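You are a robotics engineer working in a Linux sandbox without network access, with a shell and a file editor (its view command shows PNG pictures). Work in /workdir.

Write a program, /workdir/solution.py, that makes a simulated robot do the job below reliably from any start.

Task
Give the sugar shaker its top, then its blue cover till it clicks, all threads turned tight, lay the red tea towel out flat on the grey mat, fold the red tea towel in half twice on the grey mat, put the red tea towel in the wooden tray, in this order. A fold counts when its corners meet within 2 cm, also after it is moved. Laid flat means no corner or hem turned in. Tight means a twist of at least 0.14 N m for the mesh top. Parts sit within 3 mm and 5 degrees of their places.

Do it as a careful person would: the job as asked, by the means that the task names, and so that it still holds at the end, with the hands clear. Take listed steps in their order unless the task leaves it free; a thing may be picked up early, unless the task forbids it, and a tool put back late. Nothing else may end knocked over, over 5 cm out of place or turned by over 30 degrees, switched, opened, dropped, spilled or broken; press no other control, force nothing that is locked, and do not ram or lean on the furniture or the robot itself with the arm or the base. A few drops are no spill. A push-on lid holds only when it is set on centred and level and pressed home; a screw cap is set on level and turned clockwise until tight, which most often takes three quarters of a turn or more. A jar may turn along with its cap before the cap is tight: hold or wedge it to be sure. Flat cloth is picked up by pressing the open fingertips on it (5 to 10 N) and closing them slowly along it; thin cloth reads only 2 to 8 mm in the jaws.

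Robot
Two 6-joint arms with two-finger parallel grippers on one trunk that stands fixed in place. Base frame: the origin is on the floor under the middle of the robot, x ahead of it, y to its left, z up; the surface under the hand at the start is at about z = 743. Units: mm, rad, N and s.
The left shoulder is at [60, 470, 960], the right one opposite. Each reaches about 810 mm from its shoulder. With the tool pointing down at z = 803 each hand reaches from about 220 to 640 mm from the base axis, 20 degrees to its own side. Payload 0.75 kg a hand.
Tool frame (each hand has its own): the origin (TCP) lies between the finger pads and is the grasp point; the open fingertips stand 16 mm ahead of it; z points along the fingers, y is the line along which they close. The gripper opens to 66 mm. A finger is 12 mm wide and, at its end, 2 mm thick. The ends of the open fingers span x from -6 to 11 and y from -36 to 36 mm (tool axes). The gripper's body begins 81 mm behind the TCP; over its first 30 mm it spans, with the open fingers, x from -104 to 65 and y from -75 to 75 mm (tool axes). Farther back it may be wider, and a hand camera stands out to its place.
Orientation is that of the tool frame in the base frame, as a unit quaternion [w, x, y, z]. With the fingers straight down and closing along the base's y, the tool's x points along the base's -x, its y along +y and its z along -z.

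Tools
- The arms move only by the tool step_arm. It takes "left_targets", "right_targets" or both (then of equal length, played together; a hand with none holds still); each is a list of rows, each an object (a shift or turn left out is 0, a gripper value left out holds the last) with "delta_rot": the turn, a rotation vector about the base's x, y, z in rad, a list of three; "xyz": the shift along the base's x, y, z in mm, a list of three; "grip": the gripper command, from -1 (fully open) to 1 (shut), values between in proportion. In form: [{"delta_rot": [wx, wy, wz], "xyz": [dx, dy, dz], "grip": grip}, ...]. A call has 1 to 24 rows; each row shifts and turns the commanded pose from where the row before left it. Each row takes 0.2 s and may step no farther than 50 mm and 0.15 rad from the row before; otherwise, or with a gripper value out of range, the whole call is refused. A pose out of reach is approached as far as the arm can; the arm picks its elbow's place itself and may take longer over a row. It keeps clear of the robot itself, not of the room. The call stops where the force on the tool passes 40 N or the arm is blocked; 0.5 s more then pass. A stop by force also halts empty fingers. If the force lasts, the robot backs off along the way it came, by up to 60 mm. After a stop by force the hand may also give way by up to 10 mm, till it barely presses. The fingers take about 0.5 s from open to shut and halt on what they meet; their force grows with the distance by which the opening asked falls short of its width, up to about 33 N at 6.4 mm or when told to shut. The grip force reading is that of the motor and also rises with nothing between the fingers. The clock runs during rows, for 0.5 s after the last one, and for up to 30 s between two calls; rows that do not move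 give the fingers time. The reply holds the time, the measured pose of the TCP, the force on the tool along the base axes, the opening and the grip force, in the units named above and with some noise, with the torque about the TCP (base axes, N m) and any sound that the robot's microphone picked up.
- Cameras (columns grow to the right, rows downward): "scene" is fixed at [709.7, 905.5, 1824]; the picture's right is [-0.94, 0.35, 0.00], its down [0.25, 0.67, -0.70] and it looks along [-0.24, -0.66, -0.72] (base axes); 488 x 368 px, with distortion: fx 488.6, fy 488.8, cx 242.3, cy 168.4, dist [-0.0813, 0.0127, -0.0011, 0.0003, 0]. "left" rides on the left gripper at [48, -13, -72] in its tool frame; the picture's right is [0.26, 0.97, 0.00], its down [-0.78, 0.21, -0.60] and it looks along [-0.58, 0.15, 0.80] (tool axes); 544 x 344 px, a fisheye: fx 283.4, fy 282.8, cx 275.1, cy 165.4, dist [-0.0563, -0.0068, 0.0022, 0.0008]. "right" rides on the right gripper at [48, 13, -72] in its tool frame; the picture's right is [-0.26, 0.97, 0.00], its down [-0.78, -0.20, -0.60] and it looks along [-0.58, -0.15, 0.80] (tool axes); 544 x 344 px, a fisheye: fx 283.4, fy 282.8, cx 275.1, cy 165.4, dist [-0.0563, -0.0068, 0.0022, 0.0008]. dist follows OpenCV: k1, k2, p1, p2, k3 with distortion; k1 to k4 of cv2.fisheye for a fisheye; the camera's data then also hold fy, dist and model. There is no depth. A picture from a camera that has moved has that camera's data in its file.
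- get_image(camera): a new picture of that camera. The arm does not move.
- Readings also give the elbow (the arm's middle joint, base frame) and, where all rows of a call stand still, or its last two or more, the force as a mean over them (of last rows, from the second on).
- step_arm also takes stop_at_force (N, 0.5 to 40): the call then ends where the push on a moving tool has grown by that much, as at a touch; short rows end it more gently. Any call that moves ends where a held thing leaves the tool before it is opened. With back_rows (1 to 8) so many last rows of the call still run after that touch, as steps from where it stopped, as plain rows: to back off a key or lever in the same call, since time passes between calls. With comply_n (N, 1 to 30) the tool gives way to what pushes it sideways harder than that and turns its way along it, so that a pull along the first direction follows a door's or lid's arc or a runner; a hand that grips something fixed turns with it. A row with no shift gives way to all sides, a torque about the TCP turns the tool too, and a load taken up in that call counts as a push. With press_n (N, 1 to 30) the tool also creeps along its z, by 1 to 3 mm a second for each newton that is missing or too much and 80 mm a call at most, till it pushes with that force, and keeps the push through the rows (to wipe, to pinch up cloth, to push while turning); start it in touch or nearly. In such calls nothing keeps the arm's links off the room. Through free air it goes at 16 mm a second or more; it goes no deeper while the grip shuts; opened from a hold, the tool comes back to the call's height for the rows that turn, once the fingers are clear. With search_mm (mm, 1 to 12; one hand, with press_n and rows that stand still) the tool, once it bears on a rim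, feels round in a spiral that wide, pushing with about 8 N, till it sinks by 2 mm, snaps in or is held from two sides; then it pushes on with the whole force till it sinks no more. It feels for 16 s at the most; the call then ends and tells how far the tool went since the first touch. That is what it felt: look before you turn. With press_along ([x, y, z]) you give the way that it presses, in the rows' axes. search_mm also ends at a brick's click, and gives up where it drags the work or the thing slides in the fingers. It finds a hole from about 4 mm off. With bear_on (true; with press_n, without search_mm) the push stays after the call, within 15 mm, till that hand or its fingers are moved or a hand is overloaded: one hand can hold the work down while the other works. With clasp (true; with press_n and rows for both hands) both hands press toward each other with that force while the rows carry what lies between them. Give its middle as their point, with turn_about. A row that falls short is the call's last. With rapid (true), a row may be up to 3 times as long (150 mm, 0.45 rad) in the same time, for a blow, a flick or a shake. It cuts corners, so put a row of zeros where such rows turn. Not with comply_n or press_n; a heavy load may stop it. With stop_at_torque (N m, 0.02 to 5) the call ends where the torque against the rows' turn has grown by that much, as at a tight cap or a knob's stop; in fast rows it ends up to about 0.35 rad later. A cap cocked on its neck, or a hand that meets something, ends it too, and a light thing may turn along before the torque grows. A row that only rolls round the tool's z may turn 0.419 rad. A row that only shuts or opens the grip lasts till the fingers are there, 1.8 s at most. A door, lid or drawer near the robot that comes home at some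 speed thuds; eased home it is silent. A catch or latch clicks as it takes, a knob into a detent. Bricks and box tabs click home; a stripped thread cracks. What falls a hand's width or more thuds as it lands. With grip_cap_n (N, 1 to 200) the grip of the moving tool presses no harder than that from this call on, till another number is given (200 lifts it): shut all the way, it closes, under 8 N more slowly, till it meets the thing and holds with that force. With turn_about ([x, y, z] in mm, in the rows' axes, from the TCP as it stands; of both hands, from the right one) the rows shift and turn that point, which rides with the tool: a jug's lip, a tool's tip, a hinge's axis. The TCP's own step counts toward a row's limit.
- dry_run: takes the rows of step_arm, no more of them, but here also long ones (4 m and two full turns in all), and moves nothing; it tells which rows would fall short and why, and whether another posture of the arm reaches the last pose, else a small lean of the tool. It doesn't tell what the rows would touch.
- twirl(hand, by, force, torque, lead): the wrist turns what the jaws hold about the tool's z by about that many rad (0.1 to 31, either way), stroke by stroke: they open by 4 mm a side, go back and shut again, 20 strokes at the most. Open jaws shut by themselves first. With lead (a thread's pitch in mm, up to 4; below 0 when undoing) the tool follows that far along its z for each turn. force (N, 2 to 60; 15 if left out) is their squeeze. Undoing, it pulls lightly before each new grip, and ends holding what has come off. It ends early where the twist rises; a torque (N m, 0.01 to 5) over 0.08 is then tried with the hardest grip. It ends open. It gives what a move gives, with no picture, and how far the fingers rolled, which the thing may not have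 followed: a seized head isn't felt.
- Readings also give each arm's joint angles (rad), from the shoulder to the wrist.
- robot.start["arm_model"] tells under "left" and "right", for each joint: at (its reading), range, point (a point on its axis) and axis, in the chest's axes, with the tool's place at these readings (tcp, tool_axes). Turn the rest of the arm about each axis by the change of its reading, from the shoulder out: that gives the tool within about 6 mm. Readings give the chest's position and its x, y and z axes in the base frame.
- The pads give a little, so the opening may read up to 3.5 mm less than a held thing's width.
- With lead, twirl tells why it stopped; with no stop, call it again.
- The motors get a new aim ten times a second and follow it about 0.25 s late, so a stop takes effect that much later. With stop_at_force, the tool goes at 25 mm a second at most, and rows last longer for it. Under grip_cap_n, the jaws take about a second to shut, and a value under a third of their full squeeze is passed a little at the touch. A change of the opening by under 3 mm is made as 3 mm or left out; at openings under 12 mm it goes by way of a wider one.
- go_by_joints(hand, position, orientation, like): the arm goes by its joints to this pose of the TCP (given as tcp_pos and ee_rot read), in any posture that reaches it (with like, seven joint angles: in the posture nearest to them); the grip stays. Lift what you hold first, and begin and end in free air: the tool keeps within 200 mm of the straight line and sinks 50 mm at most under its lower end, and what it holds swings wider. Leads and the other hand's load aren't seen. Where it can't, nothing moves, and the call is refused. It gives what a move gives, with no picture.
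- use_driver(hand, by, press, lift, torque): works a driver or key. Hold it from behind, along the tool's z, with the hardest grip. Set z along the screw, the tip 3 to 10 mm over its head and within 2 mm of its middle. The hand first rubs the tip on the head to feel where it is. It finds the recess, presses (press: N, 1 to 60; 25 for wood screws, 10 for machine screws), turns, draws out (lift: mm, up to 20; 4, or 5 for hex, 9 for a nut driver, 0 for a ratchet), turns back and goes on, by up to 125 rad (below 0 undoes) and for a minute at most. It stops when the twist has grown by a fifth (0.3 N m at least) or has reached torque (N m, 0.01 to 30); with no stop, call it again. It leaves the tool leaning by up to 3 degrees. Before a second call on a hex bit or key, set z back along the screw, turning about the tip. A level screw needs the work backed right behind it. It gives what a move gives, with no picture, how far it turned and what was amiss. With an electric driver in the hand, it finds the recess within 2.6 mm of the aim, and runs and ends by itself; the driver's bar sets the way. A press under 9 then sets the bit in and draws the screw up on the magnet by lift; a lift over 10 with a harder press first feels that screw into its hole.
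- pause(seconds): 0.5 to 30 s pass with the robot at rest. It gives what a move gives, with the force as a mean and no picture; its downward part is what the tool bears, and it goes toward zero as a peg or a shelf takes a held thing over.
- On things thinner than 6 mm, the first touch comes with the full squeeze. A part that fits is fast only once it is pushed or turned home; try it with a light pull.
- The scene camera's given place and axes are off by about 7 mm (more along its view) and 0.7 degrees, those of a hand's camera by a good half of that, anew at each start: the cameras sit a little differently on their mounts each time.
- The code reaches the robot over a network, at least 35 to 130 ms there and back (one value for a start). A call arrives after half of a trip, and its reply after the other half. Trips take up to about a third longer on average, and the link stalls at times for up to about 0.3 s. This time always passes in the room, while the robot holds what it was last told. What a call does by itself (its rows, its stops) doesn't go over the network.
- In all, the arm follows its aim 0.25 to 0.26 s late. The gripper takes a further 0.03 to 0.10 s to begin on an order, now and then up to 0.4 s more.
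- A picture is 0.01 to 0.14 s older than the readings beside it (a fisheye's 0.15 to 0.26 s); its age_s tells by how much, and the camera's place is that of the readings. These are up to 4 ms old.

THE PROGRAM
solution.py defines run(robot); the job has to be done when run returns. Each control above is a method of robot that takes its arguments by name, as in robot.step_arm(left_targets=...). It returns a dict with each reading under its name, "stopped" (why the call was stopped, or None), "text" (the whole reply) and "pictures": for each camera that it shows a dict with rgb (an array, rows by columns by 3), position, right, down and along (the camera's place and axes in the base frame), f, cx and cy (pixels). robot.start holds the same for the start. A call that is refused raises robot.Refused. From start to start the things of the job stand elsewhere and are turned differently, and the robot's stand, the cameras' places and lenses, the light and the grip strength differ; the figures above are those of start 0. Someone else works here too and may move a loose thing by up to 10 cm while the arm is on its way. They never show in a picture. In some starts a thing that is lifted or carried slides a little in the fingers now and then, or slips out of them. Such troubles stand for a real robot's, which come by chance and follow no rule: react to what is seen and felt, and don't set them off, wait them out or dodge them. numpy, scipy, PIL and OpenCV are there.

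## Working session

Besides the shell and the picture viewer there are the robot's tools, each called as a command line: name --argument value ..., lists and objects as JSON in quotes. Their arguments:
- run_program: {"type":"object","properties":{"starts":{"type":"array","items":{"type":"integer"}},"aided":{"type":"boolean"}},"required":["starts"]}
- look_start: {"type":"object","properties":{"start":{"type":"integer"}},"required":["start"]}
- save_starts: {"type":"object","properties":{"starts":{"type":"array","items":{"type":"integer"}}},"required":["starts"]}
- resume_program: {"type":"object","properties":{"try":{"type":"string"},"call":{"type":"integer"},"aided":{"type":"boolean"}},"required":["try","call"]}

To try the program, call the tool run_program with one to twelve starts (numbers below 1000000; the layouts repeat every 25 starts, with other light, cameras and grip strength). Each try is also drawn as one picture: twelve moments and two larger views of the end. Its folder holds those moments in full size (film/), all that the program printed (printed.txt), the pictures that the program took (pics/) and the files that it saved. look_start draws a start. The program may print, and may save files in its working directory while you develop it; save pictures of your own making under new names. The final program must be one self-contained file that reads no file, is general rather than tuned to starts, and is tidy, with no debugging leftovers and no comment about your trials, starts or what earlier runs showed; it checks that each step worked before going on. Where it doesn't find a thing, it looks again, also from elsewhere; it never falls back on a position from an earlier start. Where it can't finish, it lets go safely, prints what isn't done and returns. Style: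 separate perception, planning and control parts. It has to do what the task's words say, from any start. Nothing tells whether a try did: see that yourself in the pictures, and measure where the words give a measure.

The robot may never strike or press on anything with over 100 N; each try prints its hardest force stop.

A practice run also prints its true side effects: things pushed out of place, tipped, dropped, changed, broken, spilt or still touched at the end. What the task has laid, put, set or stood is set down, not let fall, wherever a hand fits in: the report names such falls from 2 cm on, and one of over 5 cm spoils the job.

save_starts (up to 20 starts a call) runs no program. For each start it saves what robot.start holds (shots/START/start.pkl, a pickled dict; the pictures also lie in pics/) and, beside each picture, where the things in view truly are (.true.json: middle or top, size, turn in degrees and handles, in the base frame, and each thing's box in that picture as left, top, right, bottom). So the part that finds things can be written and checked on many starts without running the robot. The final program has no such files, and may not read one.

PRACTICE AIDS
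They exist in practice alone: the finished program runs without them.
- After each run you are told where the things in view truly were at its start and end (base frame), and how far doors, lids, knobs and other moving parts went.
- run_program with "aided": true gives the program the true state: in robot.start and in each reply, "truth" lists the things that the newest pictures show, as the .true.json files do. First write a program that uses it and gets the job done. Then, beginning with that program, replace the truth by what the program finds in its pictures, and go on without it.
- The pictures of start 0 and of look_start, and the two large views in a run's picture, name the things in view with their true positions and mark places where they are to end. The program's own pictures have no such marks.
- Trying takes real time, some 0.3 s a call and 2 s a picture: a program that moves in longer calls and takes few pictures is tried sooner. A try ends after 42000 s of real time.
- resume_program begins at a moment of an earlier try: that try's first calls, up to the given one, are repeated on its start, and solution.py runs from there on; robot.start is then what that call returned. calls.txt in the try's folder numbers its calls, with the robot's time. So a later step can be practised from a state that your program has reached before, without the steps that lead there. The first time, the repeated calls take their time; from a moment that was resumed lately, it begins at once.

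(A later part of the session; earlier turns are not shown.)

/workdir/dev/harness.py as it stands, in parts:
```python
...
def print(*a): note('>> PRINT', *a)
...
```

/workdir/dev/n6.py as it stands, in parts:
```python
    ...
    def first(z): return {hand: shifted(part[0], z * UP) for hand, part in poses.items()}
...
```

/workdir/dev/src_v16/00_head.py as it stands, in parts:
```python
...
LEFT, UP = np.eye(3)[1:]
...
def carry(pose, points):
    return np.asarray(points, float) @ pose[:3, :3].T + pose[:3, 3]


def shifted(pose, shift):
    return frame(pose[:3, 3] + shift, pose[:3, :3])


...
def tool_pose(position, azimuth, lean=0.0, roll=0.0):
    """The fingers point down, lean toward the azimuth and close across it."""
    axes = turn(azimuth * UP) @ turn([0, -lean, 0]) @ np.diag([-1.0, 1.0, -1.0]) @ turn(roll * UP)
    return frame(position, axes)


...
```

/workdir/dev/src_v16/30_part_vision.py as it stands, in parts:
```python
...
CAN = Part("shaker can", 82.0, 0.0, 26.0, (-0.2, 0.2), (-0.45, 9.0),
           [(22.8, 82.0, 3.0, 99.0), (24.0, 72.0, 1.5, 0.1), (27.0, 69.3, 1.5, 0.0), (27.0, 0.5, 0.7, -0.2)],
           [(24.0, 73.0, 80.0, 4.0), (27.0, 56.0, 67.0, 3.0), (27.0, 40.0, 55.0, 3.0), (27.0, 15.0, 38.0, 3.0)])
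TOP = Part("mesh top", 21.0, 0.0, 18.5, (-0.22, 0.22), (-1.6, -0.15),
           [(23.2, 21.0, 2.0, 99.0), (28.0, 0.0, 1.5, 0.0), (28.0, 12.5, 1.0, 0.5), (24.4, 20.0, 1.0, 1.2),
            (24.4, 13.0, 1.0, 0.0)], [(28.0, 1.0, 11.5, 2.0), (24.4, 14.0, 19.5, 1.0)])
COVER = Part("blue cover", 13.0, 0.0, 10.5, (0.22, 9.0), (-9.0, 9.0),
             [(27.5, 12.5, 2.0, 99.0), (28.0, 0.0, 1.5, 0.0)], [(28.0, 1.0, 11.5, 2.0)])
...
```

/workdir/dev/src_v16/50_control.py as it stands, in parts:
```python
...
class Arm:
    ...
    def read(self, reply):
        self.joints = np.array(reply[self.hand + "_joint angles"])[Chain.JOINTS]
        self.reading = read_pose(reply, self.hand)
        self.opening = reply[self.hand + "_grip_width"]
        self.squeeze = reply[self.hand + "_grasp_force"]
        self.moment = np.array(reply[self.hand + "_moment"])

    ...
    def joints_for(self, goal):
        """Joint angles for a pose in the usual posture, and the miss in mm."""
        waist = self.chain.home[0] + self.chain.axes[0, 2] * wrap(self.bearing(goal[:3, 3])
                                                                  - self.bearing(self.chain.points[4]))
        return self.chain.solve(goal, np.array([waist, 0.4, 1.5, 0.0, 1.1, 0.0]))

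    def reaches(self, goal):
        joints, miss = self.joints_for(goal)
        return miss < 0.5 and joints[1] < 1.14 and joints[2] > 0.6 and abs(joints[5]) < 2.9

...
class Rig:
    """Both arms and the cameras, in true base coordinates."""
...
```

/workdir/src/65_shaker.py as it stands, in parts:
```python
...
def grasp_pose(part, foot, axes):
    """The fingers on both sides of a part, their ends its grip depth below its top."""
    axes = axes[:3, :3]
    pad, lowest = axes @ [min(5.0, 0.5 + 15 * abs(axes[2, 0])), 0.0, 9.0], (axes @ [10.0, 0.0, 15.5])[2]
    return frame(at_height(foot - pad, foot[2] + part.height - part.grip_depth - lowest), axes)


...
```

```bash
cd /workdir/dev && ls -tr *.py | tr '\n' ' '; ls -d src_* ; ls *.md *.txt 2>/dev/null; for f in $(ls -tr [xyzwfb]*.py | tail -50); do echo "== $f: $(grep -h '^def ' $f | sed 's/def //; s/(.*//' | tr '\n' ' ') $(grep -h '^#' $f | head -2)"; done
```

```text
layouts.py mont.py e1.py a1.py e2.py base.py a3.py a2.py cam.py a4.py a5.py t2.py t3.py t4.py show.py x1.py x2.py c1.py c2.py k1.py clothx.py x3.py ov.py fm.py x4.py sh2.py f2.py k2.py f3.py f5.py f4.py g1.py g2.py g3.py g4.py z.py m1.py a6.py a7.py a8.py m2.py g5.py g6.py s1.py s2.py s3.py s4.py p1.py p3.py p2.py names.py pv.py pv2.py p5.py p7.py p4.py sh.py s5.py p6.py cz.py kin.py k3.py x5.py k5.py k6.py tops.py k7.py k8.py x6.py k10.py x7.py k11.py k12.py f1.py x8.py k9.py q1.py q2.py k13.py y.py y1.py k4.py trx.py w.py k14.py z1.py ears.py ears2.py ears3.py z2.py lib.py z3.py z4.py k15.py traystat.py facestat.py v40.py ed.py k16.py offstat.py k17.py v42.py stripstat.py v43.py v44.py v45.py pinchstat.py v41.py v46.py v47.py r1.py harness.py clean_070.py rp.py v48.py replay.py r2.py v49.py pk.py mkpk.py v50.py foldstat.py v51.py v52.py v53.py t1.py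 r3.py v54.py u1.py u2.py u3.py u4.py u5.py laystat.py tuckstat.py flapstat.py hooks.py x9.py v60.py mkpin.py v61.py pingap.py v62.py n1.py v63.py n2.py n3.py v64.py n4.py n5.py offrig.py n6.py n7.py n8.py n9.py n10.py n11.py n12.py n13.py n14.py n15.py n16.py v70.py lpstat.py multi.py n17.py n18.py bstat.py x10.py lp2.py gstat.py v71.py n20.py n19.py hooks2_B.py n21.py hooks2.py kinkstat.py mkkink.py v80.py mkface.py v81.py v82.py v83.py s6.py insp.py full.py src_B
src_v1
src_v10
src_v11
src_v12
src_v13
src_v14
src_v15
src_v16
src_v2
src_v3
src_v4
src_v5
src_v6
src_v7
src_v8
src_v9
a2.txt
== base.py: rv lg ori pose plain grav  
== x1.py: pinch experiment  
== x2.py: experiment  
== x3.py: experiment  
== fm.py:  
== x4.py: experiment  
== f2.py: experiment  
== f3.py: experiment  
== f5.py: experiment  
== f4.py: spread4 experiment  
== z.py:  # z.py cols  run:idx:x0,y0,w,h:scale | run:idx:top:x0,x1,y0,y1:z
== x5.py: HEAP_SHARE report experiment  
== x6.py: HEAP_SHARE try_pinch experiment  
== x7.py: PACKET_INSET ctext truth_line _logged_corners HANG_LEAN _limited experiment  
== f1.py: fit_rect  
== x8.py: RIDGE_HEIGHT CREASE_TILT ctext truth_line _logged_corners carry_cloth _limited towel experiment  
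== y.py: RIDGE_HEIGHT CREASE_TILT state xy push_pinch zigzag release tilted scoop zip_ridge lay_standing strip_frame classic swing side_transport shovel corner_transport comb_transport  
== y1.py: experiment  
== w.py: state SWING carry_cloth release_crease true_corners  
== z1.py: full_survey experiment  
== z2.py: experiment  
== z3.py: stage _staged carry_cloth experiment  
== z4.py: stage lay_flipped experiment  
== facestat.py:  
== foldstat.py:  
== flapstat.py:  
== x9.py: experiment  
== bstat.py:  
== x10.py: vary again experiment  
== full.py: calibrate  
```

```bash
cd /workdir/dev && cat facestat.py offstat.py w.py t1.py | cut -c1-220; cat src_B/74_fold.py
```

```text
import re,glob,sys,numpy as np
out=[]
for f in sorted(sum([glob.glob(f'/workdir/runs/{r}_*/log.txt') for r in sys.argv[1:]],[])):
    C=[];last=None;fl=[];first=None;S=[]
    for l in open(f):
        m=re.search(r'towel own (\[\[.*?\]\])',l)
        if m:
            last=np.array(eval(m.group(1)))
            if 'sightings' in l and first is None: first=last
        if 'catch_lowest_corner span' in l: C.append(last); S.append(first); first=None
        if 'Setback' in l and C: break
        m=re.search(r"flaps (\{.*\})",l)
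        if m and '>>' in l:
            fl.append(eval(m.group(1)))
            if len(fl)==2: break
    if len(C)!=2 or not fl: continue
    k='A' if fl[-1]['left']>fl[-1]['right'] else 'B'
    def d(c,i): return f"c1{(c[1]-c[i])[:2]} c3{(c[3]-c[i])[:2]}"
    def ang(c): v=(c[1]-c[3]); return int(np.degrees(np.arctan2(v[1],v[0])))
    def az(c,i): v=c[i]-(c[0]+c[2])/2; return f"{int(np.degrees(np.arctan2(v[1],v[0])))%360:3d}/{int(np.hypot(*v[:2])):3d}"
    out.append(f"{k} {f.split('/')[-2]:13s} 1st: {ang(S[0]):4d} -> {ang(C[0]):4d} {d(C[0],0):28s} 2nd first look c1 {az(S[1],1)} c3 {az(S[1],3)}  catch c1 {az(C[1],1)} c3 {az(C[1],3)}")
print('\n'.join(sorted(out)))
import re,glob,sys,numpy as np
np.set_printoptions(precision=0,suppress=True,linewidth=200)
rows=[]
for f in sorted(sum([glob.glob(f'/workdir/runs/{r}_*/log.txt') for r in sys.argv[1:]],[])):
    st=None
    for l in open(f):
        if '>>' not in l: continue
        m=re.search(r'TRUE (\[\[.*?\]\])',l)
        if not m: continue
        c=np.array(eval(m.group(1)),float)
        if 'pin_end' in l:
            left=np.argsort(-c[:,1])[:2]; right=np.argsort(-c[:,1])[2:]
            left=left[np.argsort(c[left,2])]; right=right[np.argsort(-c[right,2])]
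            order=np.r_[left,right]; st=[c[order]]
        elif st is not None and 'SURVEY' in l and 'miss' not in l:
            st.append(c[order])
            if len(st)==3:
                p,a,b=st
                r=np.r_[(a[0]-p[0])[:2],(a[1:]-a[0])[:,:2].ravel(),(b[1:]-b[0])[:,:2].ravel()]
                rows.append(r); print(f"{f.split('/')[-2]:14s}",order,' '.join(f'{x:4.0f}'+(' |' if i in(1,7) else ',' if i%2 else '') for i,x in enumerate(r)), a[:,2]-743, b[:,2]-745); st=None
print(np.median(rows,0))
def state(rig, tag, *cams):
    snap(rig, tag, *(cams or ('scene',)))
    t = thing('red tea towel')
    note('>>', tag, cs(), sides(), 'top', t['top_z'], 'open', t['lies_open'], {h[0]: (a.opening, a.tip.astype(int).tolist()) for h, a in rig.arms.items() if a.opening < 30})
def SWING(): return (((-90, 60), (-88, 135), (-60, 140), (-25, 130)), ((10, 115), (45, 105)), ((65, 85), (77, 48)))
_carry = carry_cloth
def carry_cloth(rig, goals, holding, **k):
    who = sys._getframe(1).f_code.co_name
    _carry(rig, goals, holding, **k)
    if who in ('fold_across', 'put_in_tray'): state(rig, who, *WATCH)
WATCH = ('scene', 'right')
_release = release_crease
def release_crease(rig, hand, outward):
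    state(rig, 'down', hand); _release(rig, hand, outward); state(rig, 'released', hand)
hook('shovel_corner', lambda r, rig, *a: state(rig, 'shovel', 'right'))
def true_corners():
    c = corners(); return {(e, h): Corner(c[named_corners()[('far' if e > 0 else 'near', h)]][:2], None, 0) for e in (1, -1) for h in HANDS}
import sys,glob,pickle
exec(''.join(open(f).read() for f in sorted(glob.glob('src/[0-8]*.py'))))
np.set_printoptions(precision=2,suppress=True,linewidth=200)
d=pickle.load(open('runs/074_start1002/cal.pkl','rb'))
class R: pass
r=R(); r.start=d['start']; rig=Rig(r); rig.calibration.mat=d['mat']
for hand in HANDS:
  arm=rig.arms[hand]; ch=arm.chain
  for mat in ([443,-60,0],[443,40,0],[493,-110,0]):
    rig.calibration.mat=np.array(mat,float); goal=staging_place(rig,hand)
    for off in (-1.2,-0.8,0.8,1.2):
        az=arm.bearing(goal)+SIDE[hand]*off
        poses=[tool_pose(goal+83*UP,az,l) for l in np.linspace(-0.45,np.pi/2-0.45,14)]
        poses+=[shifted(poses[-1],-30*UP)]; poses+=[shifted(poses[-1],-60*poses[-1][:3,2])]; poses+=[frame(at_height(poses[-1][:3,3],900),poses[-1][:3,:3])]
        j=arm.joints_for(poses[0])[0]; J=[]; M=0
        for p in poses:
            j,m=ch.solve(p,j); J.append(j); M=max(M,m)
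        J=np.array(J)
        low=(carry(poses[14],HAND_BALLS[:,:3])[:,2]-HAND_BALLS[:,3])[2:].min()
        print(hand,mat,off,'az',round(az,2),'first',J[0],'down',J[14],'last',J[-1],'min j4',np.abs(J[:,4]).min().round(2),'miss',round(M,1),'low',low.round(), 'wrist',ch.links(J[14])[2][4])


# ======================================================================================
# Planning: folding the towel and putting it away
# ======================================================================================

HALF_SIZE = np.array([202.0, 280.0])
PACKET_SIZE = np.array([136.0, 203.0])
HAND_CLEARANCE = 15.0
STEEPEST_LEAN = 0.68
TWO_LAYERS = 3.0
WIDEST_STACK = 15.5
HIGHEST_LUMP = 4.5

# A fold: the size of the cloth before it, the opening of its pinches, and the base's y and the way along which its crease
# is laid down. The way has places ahead of the flat towel's middle, heights and tilts; the hems come down at a flat angle,
# so that they trail.
Fold = collections.namedtuple("Fold", "size opening near far y way")
FIRST_FOLD = Fold(TOWEL_SIZE, 46.0, (14, 2), (-12, 4), -55.0, ((-205, 215, -0.2), (-185, 195, -0.2), (-140, 178, -0.1), (-80, 145, 0),
                                            (-20, 92, 0), (30, 38, 0), (50, 18, 0), (68, 8, 0)))
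SECOND_FOLD = Fold(HALF_SIZE, 50.0, (18, 3), (-11, 3), -30.0, ((-228, 155, -0.3), (-225, 60, -0.3), (-150, 40, -0.3), (-80, 25, -0.3), (12, 10, -0.3)))

# How a crease is hung up: shares of the way to where it is to hang, and of its height there.
HOIST = ((0.0, 0.35), (0.17, 0.85), (0.55, 1.03), (0.85, 1.03), (1.0, 1.0))

# The way of the packet's folded corner in the tray's frame, as legs of places and courses (degrees); the packet trails
# behind it and so turns along the tray.
SLED = (((65, 150, 70, -82), (68, -30, 70, -88)),
        ((52, -97, 70, -100), (0, -113, 62, -118), (-37, -93, 48, -134), (-56, -68, 25, -142)))
SLED_END = (-66, -56, 8, -146)


def tilted(azimuth, tilt, lean=0.0):
    """A tool's axes that close across the azimuth, lean toward it and are tilted to its left."""
    return turn(tilt * level_direction(azimuth)) @ tool_pose(np.zeros(3), azimuth, lean)[:3, :3]


def gripping(arm, tip, azimuth, tilt=0.0, least_lean=0.0):
    """The tilted pose with the fingertips at a point that leans no more than the reach asks."""
    for lean in np.arange(least_lean, 1.2, 0.05):
        pose = tip_pose(tip, tilted(azimuth, tilt, lean))
        if arm.reaches(pose) and arm.reaches(shifted(pose, 20 * UP)):
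            return pose
    raise Failure("the towel lies out of reach")


def hand_gap(one, two):
    """How much room is left between two hands in these poses."""
    centres, radii = HAND_BALLS[:, :3], HAND_BALLS[:, 3]
    return np.min(length(carry(one, centres)[:, None] - carry(two, centres)) - radii[:, None] - radii)


def midline_poses(rig, corners, far_hand, fold):
    """Pinches at the middles of the near and the far edge that lean as little as reach and room ask, or None."""
    near, far = (at_height((corners[end, "left"].tip + corners[end, "right"].tip) / 2, MAT_Z + 2) for end in (-1, 1))
    way, poses = unit(far - near), {}
    axes = np.array([way, SIDE[far_hand] * np.cross(UP, way)])
    for hand, tip in ((far_hand, far + fold.far @ axes), (other(far_hand), near + fold.near @ axes)):
        leaning = (tip_pose(tip, tilted(heading(way), 0.0, lean)) for lean in np.arange(0.0, STEEPEST_LEAN, 0.05))
        poses[hand] = next((pose for pose in leaning if all(hand_gap(pose, taken) > HAND_CLEARANCE for taken in poses.values())
                            and rig.arms[hand].reaches(pose)), None)
        if poses[hand] is None:
            return None
    return poses


def draw_within_reach(rig, corners, far_hand, size):
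    """Slides the towel nearer and turns its far edge toward the hand that is to take it; gives its corners."""
    place = fit_rectangle(corners, size)[0]
    goal = frame([towel_place(rig)[0, 3] - 28, SIDE[far_hand] * FOLDING_Y, MAT_Z], turn(0.3 * SIDE[far_hand] * UP))
    spots = {hand: [-0.15 * size[0], 0.4 * SIDE[hand] * size[1], 3.0] for hand in HANDS}
    points = {hand: carry(place, spot) for hand, spot in spots.items()}
    touch_down(rig, {hand: arm.leaned(points[hand], upright(arm, points[hand])) for hand, arm in rig.arms.items()},
               0.0, STRETCH_FORCE)
    slide_fingers(rig, {hand: carry(goal, spots[hand]) - points[hand] for hand in HANDS}, 0.0, 0.0, STRETCH_FORCE)
    return survey_corners(rig, goal, size).corners()


def fold_in_half(rig, corners, far_hand, fold):
    """Hangs the towel up by its midline, turns it square to the robot and lays it down doubled; gives the crease's frame."""
    poses = (midline_poses(rig, corners, far_hand, fold)
             or midline_poses(rig, draw_within_reach(rig, corners, far_hand, fold.size), far_hand, fold))
    if poses is None:
        raise Failure("the towel lies out of reach")
    rig.move({hand: shifted(pose, 130 * UP + SIDE[hand] * 90 * LEFT) for hand, pose in poses.items()})
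    if fold.size is HALF_SIZE:
        near_hand = other(far_hand)
        if not (pinch_evenly(rig, {near_hand: poses[near_hand]}, FULL_OPENING) and rig.arms[near_hand].opening > TWO_LAYERS
                and pinch_evenly(rig, {far_hand: poses[far_hand]}, fold.opening)):
            raise Failure("the fingers did not get both layers of the towel")
    elif not pinch_evenly(rig, poses, fold.opening):
        raise Failure("the fingers closed without the towel")
    place, (left, right) = towel_place(rig), (carry(poses[hand], TIP) for hand in HANDS)
    midline = frame((left + right) / 2, turn((heading(left - right) - np.pi / 2) * UP))
    holds = {hand: inverse(midline) @ pose for hand, pose in poses.items()}
    righted = {**holds, far_hand: tip_pose(carry(holds[far_hand], TIP), tilted(SIDE[far_hand] * np.pi / 2, 0.0))}

    def crease(x, height, tilt):
        return frame([place[0, 3] + x, fold.y, MAT_Z + height], place[:3, :3] @ turn(-tilt * LEFT))

    def station(line, share=1.0):
        held = {hand: line @ blend(holds[hand], righted[hand], share) for hand in HANDS}
        return {hand: rig.arms[hand].leaned(carry(pose, TIP), pose) for hand, pose in held.items()}

    def hoisted(share, rise):
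        line = blend(midline, crease(*fold.way[0]), share)
        return station(frame(at_height(line[:3, 3], MAT_Z + rise * fold.way[0][1]), line[:3, :3]), share)

    carry_cloth(rig, through(*[hoisted(*shares) for shares in HOIST]), HANDS, speed=120.0, rest=4)
    carry_cloth(rig, through(*[station(crease(*point)) for point in fold.way[1:-1]]), HANDS, speed=100.0)
    laid = crease(*fold.way[-1])
    rig.settle(station(laid), speed=80.0, tolerance=3.0)
    press_through(rig, dict.fromkeys(HANDS, [{"grip": grip_for(opening)} for opening in (16.0, 28.0, 40.0)]), None)
    rig.move(station(shifted(laid, 70 * UP)), speed=80.0, rest=2)
    rig.move({hand: tool_pose([380.0, SIDE[hand] * 260.0, 900.0], -SIDE[hand] * 0.6) for hand in HANDS}, grip=OPEN)
    return crease(fold.way[-1][0], 0.0, 0.0)


def stack_gap(cloth, corner, z, phase):
    tips = stacked_tips(cloth, corner, z, phase)
    return length(tips[:, None] - tips).max()


def inspect_half(rig, crease, phases):
    """Checks the once folded towel, whose crease is its far edge; gives its corners."""
    cloth = survey_corners(rig, crease @ frame([-85.0, 0.0, 0.0]), HALF_SIZE)
    corners = cloth.corners()
    gaps = [stack_gap(cloth, corners[-1, hand], MAT_Z + 4, phases[hand]) for hand in HANDS]
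    if fit_rectangle(corners, HALF_SIZE)[1] > 25:
        raise Failure("the first fold did not come out square")
    return corners


def inspect_packet(rig, place, phase, highest_lump):
    """The twice folded towel's corners, from the folded one to the stack of the free ones at the frame's near left."""
    whole = survey(rig, place, {"right": (0, 60)}, {"right": (0, -60)})
    corners = sorted(whole.corners().values(), key=lambda corner: corner.tip @ place[:2, :2] @ (PACKET_SIZE * [-1, 1]))
    tips, stack = np.array([corner.tip for corner in corners]), corners[-1]
    if np.any(np.abs(np.sort(length(tips[:3] - stack.tip)) - [*PACKET_SIZE, length(PACKET_SIZE)]) > [30, 30, 55]):
        raise Failure("the folded towel does not lie square")
    z = place[2, 3] + 7
    cloth = ClothMap(look_down(rig, {nearest_hand(rig, stack.tip): stack.tip + 28 * stack.inward}, 170.0, 0.0, 0.1), z)
    free = stacked_tips(cloth, cloth.corner(stack.tip, stack.inward), z + 2, phase)
    if length(free[:, None] - free).max() > WIDEST_STACK:
        raise Failure("the folded towel's corners do not meet")
    if lump_height(whole.cameras + cloth.cameras, tips, place[2, 3]) > highest_lump:
        raise Failure("the folded towel bulges as over a corner that is turned in")
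    retire(rig, ["left"])
    return tips


def find_tray(rig, hint=None):
    """The tray's frame, from close by."""
    hand = "right"
    tray = spot_tray([rig.look("scene")], 5.0) if hint is None else hint
    targets = [] if tray is None else [tray[:3, 3]]
    for target in targets + [np.array([x, -450.0, TABLE_Z]) for x in (420.0, 600.0)]:
        for _ in range(3):
            tray = spot_tray(look_twice(rig, hand, target, 330.0), 3.0)
            if tray is None:
                break
            if length((tray[:3, 3] - target)[:2]) < 45:
                return tray
            target = tray[:3, 3]
    raise Failure("the wooden tray was not found")


def shovel_corner(rig, arm, tip, inward):
    """Pushes one finger under a folded corner and clamps all its layers on that finger."""
    hand, shares = arm.hand, np.linspace(0, 1, 11)
    openings, poses = 44.0 - 40.0 * shares, []
    for share, opening in zip(shares, openings):
        pose = gripping(arm, at_height(tip, MAT_Z + 1) + (37 * share - 5) * inward, heading(inward) - np.pi / 2, 0.2 + 0.3 * share ** 2)
        poses.append(shifted(pose, opening / 2 * pose[:3, 1]))
    rig.move({hand: shifted(poses[0], 50 * UP)}, grip=grip_for(openings[0]))
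    rig.settle({hand: shifted(poses[0], 14 * UP)}, tolerance=2.0, speed=120.0)
    rig.move({hand: poses[0]}, speed=60.0)
    rig.hold_still([hand], [None] * 3, press_n=6.0, press_along=DOWN)
    rows = [{"xyz": (after - before)[:3, 3].tolist(), "delta_rot": turn_vector(after[:3, :3] @ before[:3, :3].T).tolist(),
             "grip": grip_for(opening)} for before, after, opening in zip(poses, poses[1:], openings[1:])]
    press_through(rig, {hand: rows + [{"xyz": [0.0, 0.0, 0.0], "grip": SHUT}] * 2}, 6.0)
    rig.hold_still([hand], [None, None])


def put_in_tray(rig, tips):
    """Takes the packet by its folded corner and draws it over the tray's rim; gives the tray's frame."""
    arm, tray = rig.arms["right"], find_tray(rig)
    shovel_corner(rig, arm, tips[0], level_direction(heading(tips[-1] - tips[0])))
    if not holds_cloth(arm):
        raise Failure("the fingers did not get the corner of the folded towel")

    def station(x, y, height, course):
        return {arm.hand: arm.leaned(carry(tray, [x, y, height]), tilted(heading(tray[:3, 0]) + np.radians(course + 90), 0.5))}

    carry_cloth(rig, {arm.hand: shifted(arm.pose, 40 * UP - 20 * LEFT)}, [arm.hand], speed=110.0)
    for leg in SLED:
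        carry_cloth(rig, through(*[station(*point) for point in leg]), [arm.hand], speed=110.0)
    rig.settle(station(*SLED_END), tolerance=3.0, speed=50.0)
    outward = tray[:3, :3] @ level_direction(np.radians(SLED_END[3]))
    rig.move({arm.hand: shifted(arm.pose, 8 * UP + 4 * outward)}, speed=15.0, grip=grip_for(36.0), rest=1)
    rig.move({arm.hand: [arm.leaned(arm.tip + shift, arm.pose) for shift in (8 * UP + 12 * outward, 80 * UP + 25 * outward)]},
             speed=80.0)
    return tray


def check_tray(rig, tray, phase):
    """Looks whether the packet lies square and within the tray's rim."""
    tray = find_tray(rig, tray)
    tips = inspect_packet(rig, tray @ frame(np.zeros(3), turn(-np.pi / 2 * UP)), phase, 2 * HIGHEST_LUMP)
    tips = (tips - tray[:2, 3]) @ tray[:2, :2]
    if np.any(np.abs(tips) > TRAY_SIZE / 2 + 18) or length(tips.mean(0)) > 58:
        raise Failure("the folded towel does not lie within the tray")


def fold_and_store(rig):
    cloth = spread_towel(rig)
    corners, far_hand = cloth.corners(), nearest_hand(rig, cloth.centre)
    phases = {hand: plaid_phase(cloth, corners[SIDE[hand] * SIDE[far_hand], far_hand], MAT_Z + 2)[0] for hand in HANDS}
    corners = inspect_half(rig, fold_in_half(rig, corners, far_hand, FIRST_FOLD), phases)
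    crease = fold_in_half(rig, corners, "right", SECOND_FOLD)
    retire(rig, ["left"])
    tips = inspect_packet(rig, crease @ frame([-55.0, 0.0, 0.0]), phases["right"], HIGHEST_LUMP)
    check_tray(rig, put_in_tray(rig, tips), phases["right"])
```

```bash
cd /workdir && cat > dev/t5.py <<'E'
import sys,glob,pickle
exec(''.join(open(f).read() for f in sorted(glob.glob('src/[0-8]*.py'))))
np.set_printoptions(precision=2,suppress=True,linewidth=200)
d=pickle.load(open('runs/125_start362/cal.pkl','rb'))
class R: pass
r=R(); r.start=d['start']; rig=Rig(r); rig.calibration.mat=d['mat']
arm=rig.arms['left']; print(d['start']['arm_model']['left']['range'], arm.chain.points, arm.chain.tool)
print(COVER, TOP, CAN)
for lean in np.arange(0.5,1.35,0.1):
    out=[]
    for dist in np.arange(640,800,2.):
        p=np.array([60+dist,470,740.]); ax=tool_pose(np.zeros(3),0,lean)
        g=grasp_pose(COVER,p,ax)
        if all(arm.reaches(shifted(g,z*UP)) for z in (0,45)): a=(dist,arm.joints_for(g)[0])
        if arm.joints_for(g)[1]<0.5: b=(dist,arm.joints_for(g)[0])
    print(round(lean,2),a,b,'body',(carry(g,[65,0,-81])[2]-740).round(),'cam',(carry(g,[48,0,-72])[2]-740).round())
E
python3 dev/t5.py; cat src/30_part_vision.py | head -60; python3 - <<'E'
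import glob,json,numpy as np
P={}
for f in sorted(glob.glob('/workdir/shots/*/pics/*scene.true.json')):
    s=int(f.split('/')[3])
    if s>=25: continue
    j=json.load(open(f)); j=j if isinstance(j,list) else j.get('things',j)
    row=[]
    for t in j:
        if t['name'] in('shaker can','mesh top','blue cover'):
            c=np.array(t['centre'][:2]); sh=np.array([60,470*np.sign(c[1])]); row.append((t['name'][-5:],c.astype(int).tolist(),int(np.linalg.norm(c-sh))))
    P[s]=row
for s in sorted(P): print(s,P[s])
E
```

```text
[[-3.05433, 3.05433], [-1.81514, 1.22173], [0.0, 0.0], [0.03491, 3.10669], [-3.05433, 3.05433], [-1.8326, 2.19911], [-3.05433, 3.05433]] [[  59.9  470.   911.9]
 [  59.9  470.   960. ]
 [ 108.1  524.5 1257.1]
 [ 240.6  674.2 1264.9]
 [ 306.8  749.  1268.8]
 [ 304.1  746.1 1164.2]] [[  -1.     -0.     -0.02  301.8 ]
 [   0.      1.     -0.03  743.5 ]
 [   0.02   -0.03   -1.   1069.2 ]
 [   0.      0.      0.      1.  ]]
Part(name='blue cover', height=13.0, level=0.0, grip_depth=10.5, blueness=(0.22, 9.0), brightness=(-9.0, 9.0), rims=[(27.5, 12.5, 2.0, 99.0), (28.0, 0.0, 1.5, 0.0)], walls=[(28.0, 1.0, 11.5, 2.0)]) Part(name='mesh top', height=21.0, level=0.0, grip_depth=18.5, blueness=(-0.22, 0.22), brightness=(-1.6, -0.15), rims=[(23.2, 21.0, 2.0, 99.0), (28.0, 0.0, 1.5, 0.0), (28.0, 12.5, 1.0, 0.5), (24.4, 20.0, 1.0, 1.2), (24.4, 13.0, 1.0, 0.0)], walls=[(28.0, 1.0, 11.5, 2.0), (24.4, 14.0, 19.5, 1.0)]) Part(name='shaker can', height=82.0, level=0.0, grip_depth=26.0, blueness=(-0.2, 0.2), brightness=(-0.45, 9.0), rims=[(22.8, 82.0, 3.0, 99.0), (24.0, 72.0, 1.5, 0.1), (27.0, 69.3, 1.5, 0.0), (27.0, 0.5, 0.7, -0.2)], walls=[(24.0, 73.0, 80.0, 4.0), (27.0, 56.0, 67.0, 3.0), (27.0, 40.0, 55.0, 3.0), (27.0, 15.0, 38.0, 3.0)])
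0.5 (np.float64(676.0), array([ 0.  ,  1.13,  0.77, -0.  ,  0.74, -0.  ])) (np.float64(688.0), array([ 0.  ,  1.21,  0.61, -0.  ,  0.82, -0.  ])) body 61.0 cam 61.0
0.6 (np.float64(692.0), array([ 0.  ,  1.14,  0.79, -0.  ,  0.61, -0.  ])) (np.float64(704.0), array([ 0.  ,  1.22,  0.63, -0.  ,  0.69, -0.  ])) body 51.0 cam 53.0
0.7 (np.float64(702.0), array([ 0.  ,  1.13,  0.85, -0.  ,  0.46, -0.  ])) (np.float64(718.0), array([ 0.  ,  1.22,  0.66, -0.  ,  0.56, -0.  ])) body 41.0 cam 45.0
0.8 (np.float64(712.0), array([ 0.  ,  1.13,  0.9 , -0.  ,  0.31, -0.  ])) (np.float64(728.0), array([ 0.  ,  1.22,  0.72, -0.  ,  0.4 , -0.  ])) body 30.0 cam 36.0
0.9 (np.float64(718.0), array([ 0.  ,  1.13,  0.95, -0.  ,  0.15, -0.  ])) (np.float64(736.0), array([ 0.  ,  1.22,  0.77, -0.  ,  0.25, -0.  ])) body 19.0 cam 27.0
1.0 (np.float64(720.0), array([ 0.  ,  1.13,  1.02,  0.  , -0.01, -0.  ])) (np.float64(740.0), array([ 0.  ,  1.22,  0.84, -0.  ,  0.08,  0.  ])) body 8.0 cam 18.0
1.1 (np.float64(718.0), array([ 0.  ,  1.13,  1.09,  0.  , -0.19, -0.  ])) (np.float64(740.0), array([ 0.  ,  1.22,  0.91,  0.  , -0.09, -0.  ])) body -3.0 cam 8.0
1.2 (np.float64(712.0), array([ 0.  ,  1.14,  1.17,  0.  , -0.37, -0.  ])) (np.float64(736.0), array([ 0.  ,  1.22,  0.99,  0.  , -0.26, -0.  ])) body -14.0 cam -1.0
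1.3 (np.float64(698.0), array([ 0.  ,  1.14,  1.27,  0.  , -0.56, -0.  ])) (np.float64(728.0), array([ 0.  ,  1.22,  1.07,  0.  , -0.45, -0.  ])) body -25.0 cam -11.0

# ======================================================================================
# Perception: the shaker's parts
# ======================================================================================

# A rim of a round part has a radius, a height, a weight in a fit, and a slope by which it stands out from what rises
# above it, which decides how much of its far side shows. A stretch of wall has a radius, two heights and a weight.
# The level is that of the part's foot over the table; blueness and brightness are ranges for its upper face.
Part = collections.namedtuple("Part", "name height level grip_depth blueness brightness rims walls")
CAN = Part("shaker can", 82.0, 0.0, 26.0, (-0.2, 0.2), (-0.45, 9.0),
           [(22.8, 82.0, 3.0, 99.0), (24.0, 72.0, 1.5, 0.1), (27.0, 69.3, 1.5, 0.0), (27.0, 0.5, 0.7, -0.2)],
           [(24.0, 73.0, 80.0, 4.0), (27.0, 56.0, 67.0, 3.0), (27.0, 40.0, 55.0, 3.0), (27.0, 15.0, 38.0, 3.0)])
TOP = Part("mesh top", 21.0, 0.0, 18.5, (-0.22, 0.22), (-1.6, -0.15),
           [(23.2, 21.0, 2.0, 99.0), (28.0, 0.0, 1.5, 0.0), (28.0, 12.5, 1.0, 0.5), (24.4, 20.0, 1.0, 1.2),
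            (24.4, 13.0, 1.0, 0.0)], [(28.0, 1.0, 11.5, 2.0), (24.4, 14.0, 19.5, 1.0)])
COVER = Part("blue cover", 13.0, 0.0, 10.5, (0.22, 9.0), (-9.0, 9.0),
             [(27.5, 12.5, 2.0, 99.0), (28.0, 0.0, 1.5, 0.0)], [(28.0, 1.0, 11.5, 2.0)])
TOP_ON_CAN = TOP._replace(level=72.5, grip_depth=21.0)
COVER_ON_TOP = COVER._replace(level=85.0, grip_depth=22.0)
OVERTURNED = {TOP.name: TOP._replace(rims=[(28.0, 21.0, 2.0, 99.0), (25.0, 21.0, 1.0, 99.0), (28.0, 8.5, 1.0, 0.0)],
                                     walls=[(28.0, 9.5, 20.0, 2.0)]),
              COVER.name: COVER._replace(rims=[(28.0, 13.0, 2.0, 99.0), (28.0, 0.5, 1.5, 0.0)])}
COVER_MOUTH = COVER._replace(blueness=(0.0, 9.0), rims=[(24.5, 13.0, 2.0, 99.0)], walls=[(28.0, 1.0, 11.5, 0.0)])
GOOD_FIT = 0.43
CLEAR_FIT = 0.49

# The covered shaker as it shows from the side, about the middle of its cover.
COVER_SIDE = COVER._replace(rims=[(27.5, 6.0, 2.0, 99.0), (27.5, 6.0, 1.0, 0.0), (28.0, -6.5, 2.0, 0.0)],
                            walls=[(28.0, -5.5, 5.0, 2.0)])
BODY_SIDE = CAN._replace(rims=[(28.0, -19.0, 1.0, 0.0), (27.0, -91.0, 1.0, -99.0), (27.0, -91.0, 1.0, 0.0)],
                         walls=[(27.0, low, low + 15, 2.0) for low in (-88.0, -72.0, -56.0, -40.0)])


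class PartView:
    """How well the outline of a part, put at trial places, agrees with the edges in one picture."""

    ARCS = 16

    def __init__(self, camera, part):
        self.camera, self.part = camera, part
        logs = np.log(camera.rgb + 20.0)
        logs -= np.median(logs[logs.min(2) >= np.percentile(logs.min(2), 90)], axis=0)
        self.blueness, self.brightness = cv2.GaussianBlur(logs[..., 2] - logs[..., 0], (0, 0), 0.5), logs.mean(2)
        self.shade = self.blueness if part.blueness[0] > 0 else self.brightness
        self.slopes = {}

    def slope(self, blur):
        blur = round(blur, 1)
        if blur not in self.slopes:
            self.slopes[blur] = blur * np.dstack(np.gradient(cv2.GaussianBlur(self.shade, (0, 0), blur))[::-1])
        return self.slopes[blur]

    def rim_arcs(self, feet, density):
        """For each foot, short arcs of the rims as seen from it, and the weights of those that face the camera."""
        rims = np.repeat(np.array(self.part.rims), self.ARCS, 0)[:, :, None]
        angles = np.tile(np.linspace(0, 2 * np.pi, self.ARCS * density, endpoint=False), len(self.part.rims))
        outward = np.stack([np.cos(angles), np.sin(angles), 0 * angles], 1).reshape(-1, density, 3)
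        arcs = rims[:, 0, None] * outward + rims[:, 1, None] * UP
        sight = (self.camera.position - feet)[:, None] - arcs.mean(1)
        shows = np.sum(sight * outward.mean(1), -1) > -rims[:, 3, 0] * sight[..., 2] + 8.0
0 [('r can', [610, -385], 556), ('h top', [704, -457], 644), ('cover', [725, 241], 703)]
1 [('r can', [684, -273], 654), ('h top', [651, -395], 595), ('cover', [712, 243], 690)]
2 [('r can', [715, -313], 673), ('h top', [632, -450], 572), ('cover', [704, 202], 697)]
3 [('r can', [628, -389], 573), ('h top', [660, -480], 600), ('cover', [703, 241], 682)]
4 [('r can', [657, -384], 603), ('h top', [618, -460], 558), ('cover', [580, 264], 559)]
5 [('r can', [658, -365], 607), ('h top', [626, -483], 566), ('cover', [661, 194], 661)]
6 [('r can', [650, -357], 600), ('h top', [637, -458], 577), ('cover', [563, 267], 542)]
7 [('r can', [717, -346], 668), ('h top', [654, -431], 595), ('cover', [570, 299], 537)]
8 [('r can', [701, -293], 664), ('h top', [611, -383], 557), ('cover', [599, 270], 574)]
9 [('r can', [617, -393], 562), ('h top', [700, -420], 641), ('cover', [665, 281], 633)]
10 [('r can', [689, -367], 637), ('h top', [706, -465], 646), ('cover', [607, 295], 574)]
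11 [('r can', [625, -351], 577), ('h top', [605, -514], 546), ('cover', [568, 251], 553)]
12 [('r can', [699, -238], 679), ('h top', [630, -412], 572), ('cover', [736, 317], 693)]
13 [('r can', [654, -432], 595), ('h top', [772, -417], 713), ('cover', [660, 257], 636)]
14 [('r can', [638, -397], 582), ('h top', [623, -489], 563), ('cover', [679, 137], 702)]
15 [('r can', [699, -345], 651), ('h top', [674, -456], 614), ('cover', [594, 268], 570)]
16 [('r can', [717, -352], 667), ('h top', [639, -351], 591), ('cover', [575, 277], 549)]
17 [('r can', [686, -259], 660), ('h top', [601, -469], 541), ('cover', [678, 161], 690)]
18 [('r can', [714, -275], 682), ('h top', [622, -385], 568), ('cover', [656, 218], 647)]
19 [('r can', [636, -298], 601), ('h top', [736, -350], 686), ('cover', [707, 240], 686)]
20 [('r can', [713, -286], 678), ('h top', [676, -445], 616), ('cover', [566, 233], 558)]
21 [('r can', [643, -390], 588), ('h top', [677, -487], 617), ('cover', [694, 235], 676)]
22 [('r can', [729, -315], 686), ('h top', [608, -394], 553), ('cover', [681, 227], 666)]
23 [('r can', [667, -305], 629), ('h top', [660, -407], 603), ('cover', [691, 243], 670)]
24 [('r can', [734, -231], 715), ('h top', [631, -424], 572), ('cover', [731, 278], 697)]
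```

```bash
cd /workdir && sed -n 60,200p src/30_part_vision.py; awk -F'[][ ]' '$2>=479 && $2<=500' runs/125_start362/log.txt | sed 's/| towel own.*//' | cut -c1-200
```

```text
        shows = np.sum(sight * outward.mean(1), -1) > -rims[:, 3, 0] * sight[..., 2] + 8.0
        return np.broadcast_to(arcs, (len(feet),) + arcs.shape), shows * rims[:, 2, 0]

    def wall_lines(self, feet, density):
        """The same for the walls' outlines."""
        walls = np.repeat(np.array(self.part.walls), 2, 0)
        sight = (self.camera.position - feet)[:, None, :2]
        share = walls[:, 0] / length(sight)
        angles = np.arctan2(sight[..., 1], sight[..., 0]) + np.arccos(np.minimum(share, 1)) * np.resize([1, -1], len(walls))
        lines = (walls[:, :1] * np.stack([np.cos(angles), np.sin(angles), 0 * angles], -1))[:, :, None]
        steepness = (self.camera.position - feet)[:, 2:] - walls[:, 2]
        return (lines + np.linspace(walls[:, 1], walls[:, 2], density).T[..., None] * UP,
                (share < 0.8) * walls[:, 3] / np.hypot(1, steepness / length(sight)))

    def agreement(self, places, blur_mm, density):
        """Edge strength and weight of the outline in view, for rows of x, y, z and, optionally, two tilts."""
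        camera, feet = self.camera, places[:, :3]
        model, weight = (np.concatenate(pair, 1) for pair in zip(self.rim_arcs(feet, density), self.wall_lines(feet, density)))
        if places.shape[1] > 3:
            model = model + np.cross(np.pad(places[:, 3:], ((0, 0), (0, 1)))[:, None, None], model)
        pixels = camera.project(feet[:, None, None] + model)
        weight = weight * camera.sees(pixels).all(-1)
        along = unit(np.gradient(pixels, axis=2))
        distance = np.median(length(camera.position - feet - self.part.height * UP))
        slope = sample(self.slope(max(0.8, blur_mm * camera.focal[0] / distance)), pixels)
        edge = np.abs(np.mean(slope[..., 0] * along[..., 1] - slope[..., 1] * along[..., 0], -1))
        strength = (edge / (length(slope).mean(-1) + 0.003)) ** 4 * np.minimum(edge / 0.1, 1.0) ** 0.25
        return np.sum(strength * weight, 1), weight.sum(1)

    def face(self, feet):
        """For each foot: whether the part's upper face is in view, has its hue, and has its usual brightness."""
        spots = np.array([[0, 0, 0], [13, 0, 0], [-13, 0, 0], [0, 13, 0], [0, -13, 0]]) + self.part.height * UP
        pixels = self.camera.project(feet[:, None] + spots)
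        tests = [self.camera.sees(pixels).sum(1) >= 4]
        for image, (low, high) in ((self.blueness, self.part.blueness), (self.brightness, self.part.brightness)):
            value = np.median(sample(image, pixels), axis=1)
            tests.append(tests[-1] & (value > low) & (value < high))
        return np.array(tests)


def part_scores(views, places, blur_mm, density):
    strength, weight = np.sum([view.agreement(places, blur_mm, density) for view in views], axis=0)
    return strength / np.maximum(weight, 1.2 * PartView.ARCS * views[0].part.rims[0][2])


def spot_part(cameras, part, area):
    """The likeliest places of the part's foot in an area, the best first."""
    views, grid = [PartView(camera, part) for camera in cameras], Grid(area, 3.0)
    places = np.dstack([grid.xy, np.full(grid.xy.shape[:2], TABLE_Z + 1 + part.level)]).reshape(-1, 3)
    _, likely, usual = np.any([view.face(places) for view in views], axis=0)
    scores = np.zeros(len(places), np.float32)
    for batch in np.array_split(np.flatnonzero(likely), 1 + likely.sum() // 4000) if likely.any() else []:
        scores[batch] = part_scores(views, places[batch], 1.5, 2)
    scores = (scores + 0.06 * usual).reshape(grid.xy.shape[:2])
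    peaks = np.flatnonzero((scores == cv2.dilate(scores, disc(6))) & (scores > 0))
    return places[peaks[np.argsort(-scores.flat[peaks])]]


def fit_part(cameras, part, guess, spread):
    """The part's frame near a guess at its foot, and its score; the spread is of x, y, z and, if given, two tilts."""
    views = [PartView(camera, part) for camera in cameras]
    spread = np.array(spread, float)
    guess = place = np.r_[guess, np.zeros(len(spread) - 3)]
    steps = np.array([1.0, 1.0, 1.0, 0.03, 0.03])[:len(spread)]
    reaches = [np.arange(-int(2.5 * size / step), int(2.5 * size / step) + 1) * step
               for size, step in zip(spread, (1.5, 1.5, 3.0, 1.0, 1.0))]
    moves = np.array(list(itertools.product(*reaches)))
    near = np.array(list(itertools.product((0, -1, 1), repeat=len(spread)))) * steps
    for moves, blur in [(moves, 1.0)] + [(near * size, max(0.7 * size, 0.3)) for size in np.repeat([1.0, 0.5, 0.2], 4)]:
        places = place + moves
        scores = part_scores(views, places, blur, 5)
        place = places[np.argmax(scores - 0.005 * np.sum(((places - guess) / spread) ** 2, 1))]
    score = part_scores(views, place[None], 0.6, 5)[0]
    return frame(place[:3], turn(np.pad(place[3:], (0, 6 - len(place))))), score


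def perforation(camera, centre):
    """How far the strongest fine ripple on a level face stands out from the grain."""
    points = centre + np.mgrid[-16:16:0.5, -16:16:0.5, :1].T[0]
    shade = np.log(sample(camera.rgb, camera.project(points)).mean(2) + 20)
    spectrum = np.abs(np.fft.fft2((shade - cv2.GaussianBlur(shade, (0, 0), 2)) * np.outer(np.hanning(64), np.hanning(64))))
    frequency = np.hypot(*np.meshgrid(*[np.fft.fftfreq(64, 0.5)] * 2))
    band = spectrum[np.abs(frequency - 0.45) < 0.15]
    return band.max() / (np.median(band) + 0.05)


def lies_overturned(camera, part, foot):
    """Whether a loose top or cover shows its hollow side in a picture from close by."""
    if part is TOP:
        return perforation(camera, foot + TOP.height * UP) < 15
    foot = fit_part([camera], part, foot, (4, 4, 1.5))[0][:3, 3]
    return fit_part([camera], COVER_MOUTH, foot, (0.3, 0.3, 0.3))[1] > 0.58


def match_parts(cameras, parts, target, shadowed=None):
    """The part that shows best near a target, its foot and whether all pictures show it, or None; beside a shadowed
    place it has to show clearly."""
    area, matches = np.repeat(target[:2], 2) + [-170, 170, -200, 200], []
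    for part in parts:
        views = [PartView(camera, part) for camera in cameras]
        for place in spot_part(cameras, part, area)[:4]:
            pose, score = fit_part(cameras, part, place, (3, 3, 2))
            in_view, hue, usual = np.mean([view.face(pose[None, :3, 3])[:, 0] for view in views], axis=0)
            doubtful = shadowed is not None and length(pose[:3, 3] - shadowed) < 100
            if hue > 0 and score + 0.08 * (usual - 0.4) > (CLEAR_FIT if doubtful else GOOD_FIT):
                matches.append((score + 0.1 * (in_view + usual), part, pose[:3, 3], in_view == 1))
    return max(matches, key=lambda match: match[0])[1:] if matches else None


def spot_fallen_shaker(cameras):
    """The middle of the cover of the shaker that lies on its side, and the heading from its foot to there; or None."""
    grid, z = Grid(TABLE_AREA, 3.0), TABLE_Z + 29
    blue = np.zeros(grid.xy.shape[:2], np.float32)
    for camera in cameras:
        colours, valid = grid.view(camera, z + 12)
        blue += valid & (colours[..., 2] > 1.8 * colours[..., 0] + 20)
    blue, fits = cv2.GaussianBlur(blue, (0, 0), 6), []
    for angle in np.radians(np.arange(0, 360, 8)) if blue.max() > 0.1 else []:
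        lying = frame(at_height(grid.xy.reshape(-1, 2)[blue.argmax()], z), turn(angle * UP) @ turn(np.pi / 2 * LEFT))
        local = [camera.placed(inverse(lying) @ camera.pose) for camera in cameras]
        cover, score = fit_part(local, COVER_SIDE, np.zeros(3), (0.5, 4, 5))
        score += fit_part(local, BODY_SIDE, cover[:3, 3], (0.5, 1.5, 1))[1]
        fits.append((score / 2, carry(lying, cover[:3, 3]), angle))
    best = max(fits, key=lambda fit: fit[0], default=[0.0])
    return best[1:] if best[0] > GOOD_FIT else None
[479 678s] look 185 left find_part can [324, -6, 784] y-159 t0 | top [324, -6, 825] y120 t0 | cover [804, 362, 746] y-56 t0 
[479 678s] >> < move_part FAILED the blue cover is out of reach
[479 678s] >> PRINT Setback: the blue cover is out of reach
[479 678s] >> < click_on_cover FAILED the blue cover is out of reach
[479 678s] >> PRINT Setback: the blue cover is out of reach
[480 682s]    . step_arm  [14] 2.4s l p[309.1, 46.0, 939.9] F[-4.9, 9.0, -1.5] M[-0.12, -0.2, -0.03] w65.7 g0.1 
[481 682s] look 186 left find_part can [324, -6, 784] y-159 t0 | top [324, -6, 825] y120 t0 | cover [804, 362, 746] y-56 t0 
[482 684s]    . step_arm  [7] 1.3s l p[289.9, 32.7, 940.6] F[4.5, -8.2, 0.4] M[0.21, 0.02, -0.02] w65.7 g0.0 
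[483 684s] look 187 left find_part can [324, -6, 784] y-159 t0 | top [324, -6, 825] y120 t0 | cover [804, 362, 746] y-56 t0 
[484 690s]    . step_arm  [12] 3.4s l p[339.8, 594.8, 1024.2] F[-5.0, -1.5, -1.8] M[0.07, -0.13, 0.03] w65.7 g0.1 
[485 694s]    . step_arm  [13] 2.2s r p[285.8, -33.0, 905.8] F[-1.5, -5.5, -0.3] M[0.18, 0.05, 0.03] w65.4 g0.1 
[486 695s]    . step_arm  [5] 1.0s r p[309.6, -18.7, 866.4] F[-2.5, -5.3, 1.5] M[-0.16, 0.03, -0.05] w65.4 g0.1 
[487 695s] look 188 right grip_part can [324, -6, 784] y-159 t0 | top [324, -6, 825] y120 t0 | cover [804, 362, 746] y-56 t0 
[487 695s] >> < move_part FAILED the mesh top is not where it was
[487 695s] >> PRINT Setback: the mesh top is not where it was
[488 697s]    . step_arm  [3] 0.8s r p[279.7, -28.2, 917.5] F[2.4, 6.5, -1.2] M[0.2, -0.09, 0.08] w65.4 g0.0 
[489 700s]    . step_arm  [12] 1.8s r p[230.8, -61.1, 934.3] F[-3.7, -7.0, -1.3] M[0.18, -0.12, -0.02] w65.4 g0.1 
[490 700s] look 189 right rescue_shaker can [324, -6, 784] y-159 t0 | top [324, -6, 825] y120 t0 | cover [804, 362, 746] y-56 t0 
[491 703s]    . step_arm  [10] 1.6s r p[273.5, -70.2, 939.7] F[4.7, 8.9, -0.6] M[-0.17, 0.18, -0.03] w65.4 g0.1 
[492 703s] look 190 right rescue_shaker can [324, -6, 784] y-159 t0 | top [324, -6, 825] y120 t0 | cover [804, 362, 746] y-56 t0 
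[493 706s]    . step_arm  [9] 1.6s r p[242.3, -102.0, 938.7] F[4.0, 6.3, -1.1] M[0.07, -0.1, 0.01] w65.4 g0.1 
[494 706s] look 191 right find_part can [324, -6, 784] y-159 t0 | top [324, -6, 825] y120 t0 | cover [804, 362, 746] y-56 t0 
[495 708s]    . step_arm  [7] 1.3s r p[260.1, -116.8, 938.8] F[3.7, 6.6, -0.7] M[0.0, 0.07, -0.03] w65.4 g0.0 
[496 708s] look 192 right find_part can [324, -6, 784] y-159 t0 | top [324, -6, 825] y120 t0 | cover [804, 362, 746] y-56 t0 
[497 714s]    . step_arm  [11] 3.3s r p[282.6, -28.9, 911.8] F[-2.5, -7.6, -0.7] M[0.2, 0.07, 0.1] w65.4 g0.1 
[498 716s]    . step_arm  [6] 1.2s r p[308.9, -20.5, 864.6] F[-1.6, -4.9, 1.6] M[-0.14, 0.04, -0.09] w65.4 g0.1 
[499 716s] look 193 right grip_part can [324, -6, 784] y-159 t0 | top [324, -6, 825] y120 t0 | cover [804, 362, 746] y-56 t0 
[499 716s] >> < move_part FAILED the mesh top is not where it was
[499 716s] >> PRINT Setback: the mesh top is not where it was
[500 717s]    . step_arm  [3] 0.9s r p[277.1, -29.2, 914.1] F[2.5, 7.1, -1.8] M[0.14, -0.02, 0.11] w65.4 g0.1 
```

```bash
cd /workdir && cat > dev/movestat.py <<'E'
import re,glob,numpy as np
seen=set(); n=0
for f in sorted(glob.glob('/workdir/runs/*/log.txt')):
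    st=f.split('start')[-1].split('/')[0]
    txt=open(f).read()
    if 'grip_part' not in txt or st in seen or ' can [' not in txt: continue
    seen.add(st); first={}; done=set(); gripped=0
    for l in txt.split('\n'):
        m=re.search(r'p\[([-\d.]+), ([-\d.]+), ([-\d.]+)\].* w(5\d\.\d)',l)
        if m:
            p=np.array([float(m[1]),float(m[2])])
            for k,v in first.items():
                if np.linalg.norm(v[:2]-p)<50: done.add(k)
        for k,c in re.findall(r'(can|top|cover) (\[[-\d, ]+\])',l):
            c=np.array(eval(c)); first.setdefault(k,c)
            if k not in done and np.linalg.norm(c-first[k])>15:
                done.add(k); sh=np.array([60,470*np.sign(c[1])])
                print(f.split('/')[3],l.split(']')[0],k,first[k],c,'by',int(np.linalg.norm(c-first[k])),'dist',int(np.linalg.norm(first[k][:2]-sh)),int(np.linalg.norm(c[:2]-sh)))
print(len(seen))
E
python3 dev/movestat.py
```

```text
034_start3 [60 76s top [ 660 -480  750] [ 613 -550  750] by 84 dist 600 558
034_start7 [60 78s top [ 654 -431  750] [ 732 -492  750] by 99 dist 595 672
060_start101 [38 49s can [ 684 -273  781] [ 751 -273  781] by 67 dist 654 718
065_start163 [54 74s top [ 773 -417  750] [ 718 -350  750] by 86 dist 714 668
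065_start167 [34 48s can [ 686 -259  781] [ 670 -330  781] by 72 dist 660 625
065_start168 [34 46s can [ 714 -275  781] [ 727 -352  781] by 78 dist 682 677
076_start202 [60 86s top [ 632 -450  750] [ 612 -377  750] by 75 dist 572 559
076_start203 [38 53s can [ 628 -389  781] [ 718 -383  781] by 90 dist 573 663
076_start207 [54 79s top [ 654 -431  750] [ 656 -482  750] by 51 dist 595 596
076_start208 [64 93s top [ 610 -383  750] [ 612 -436  750] by 53 dist 556 553
076_start211 [38 50s can [ 625 -350  781] [ 652 -413  781] by 68 dist 577 594
076_start213 [35 47s can [ 654 -431  781] [ 669 -512  781] by 82 dist 595 610
086_start241 [34 48s can [ 717 -352  781] [ 737 -265  781] by 89 dist 667 707
086_start247 [34 47s can [ 729 -315  781] [ 738 -241  781] by 74 dist 686 715
123_start302 [34 47s can [ 715 -313  781] [ 696 -403  781] by 91 dist 673 639
123_start303 [257 410s cover [702 242 746] [679 329 746] by 89 dist 681 634
124_start308 [34 45s can [ 701 -293  781] [ 698 -375  781] by 82 dist 664 645
125_start350 [130 193s cover [725 241 746] [702 144 746] by 99 dist 703 720
125_start351 [38 52s can [ 684 -273  781] [ 722 -311  781] by 53 dist 654 680
125_start362 [145 219s cover [736 317 746] [804 362 746] by 81 dist 693 751
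76
```

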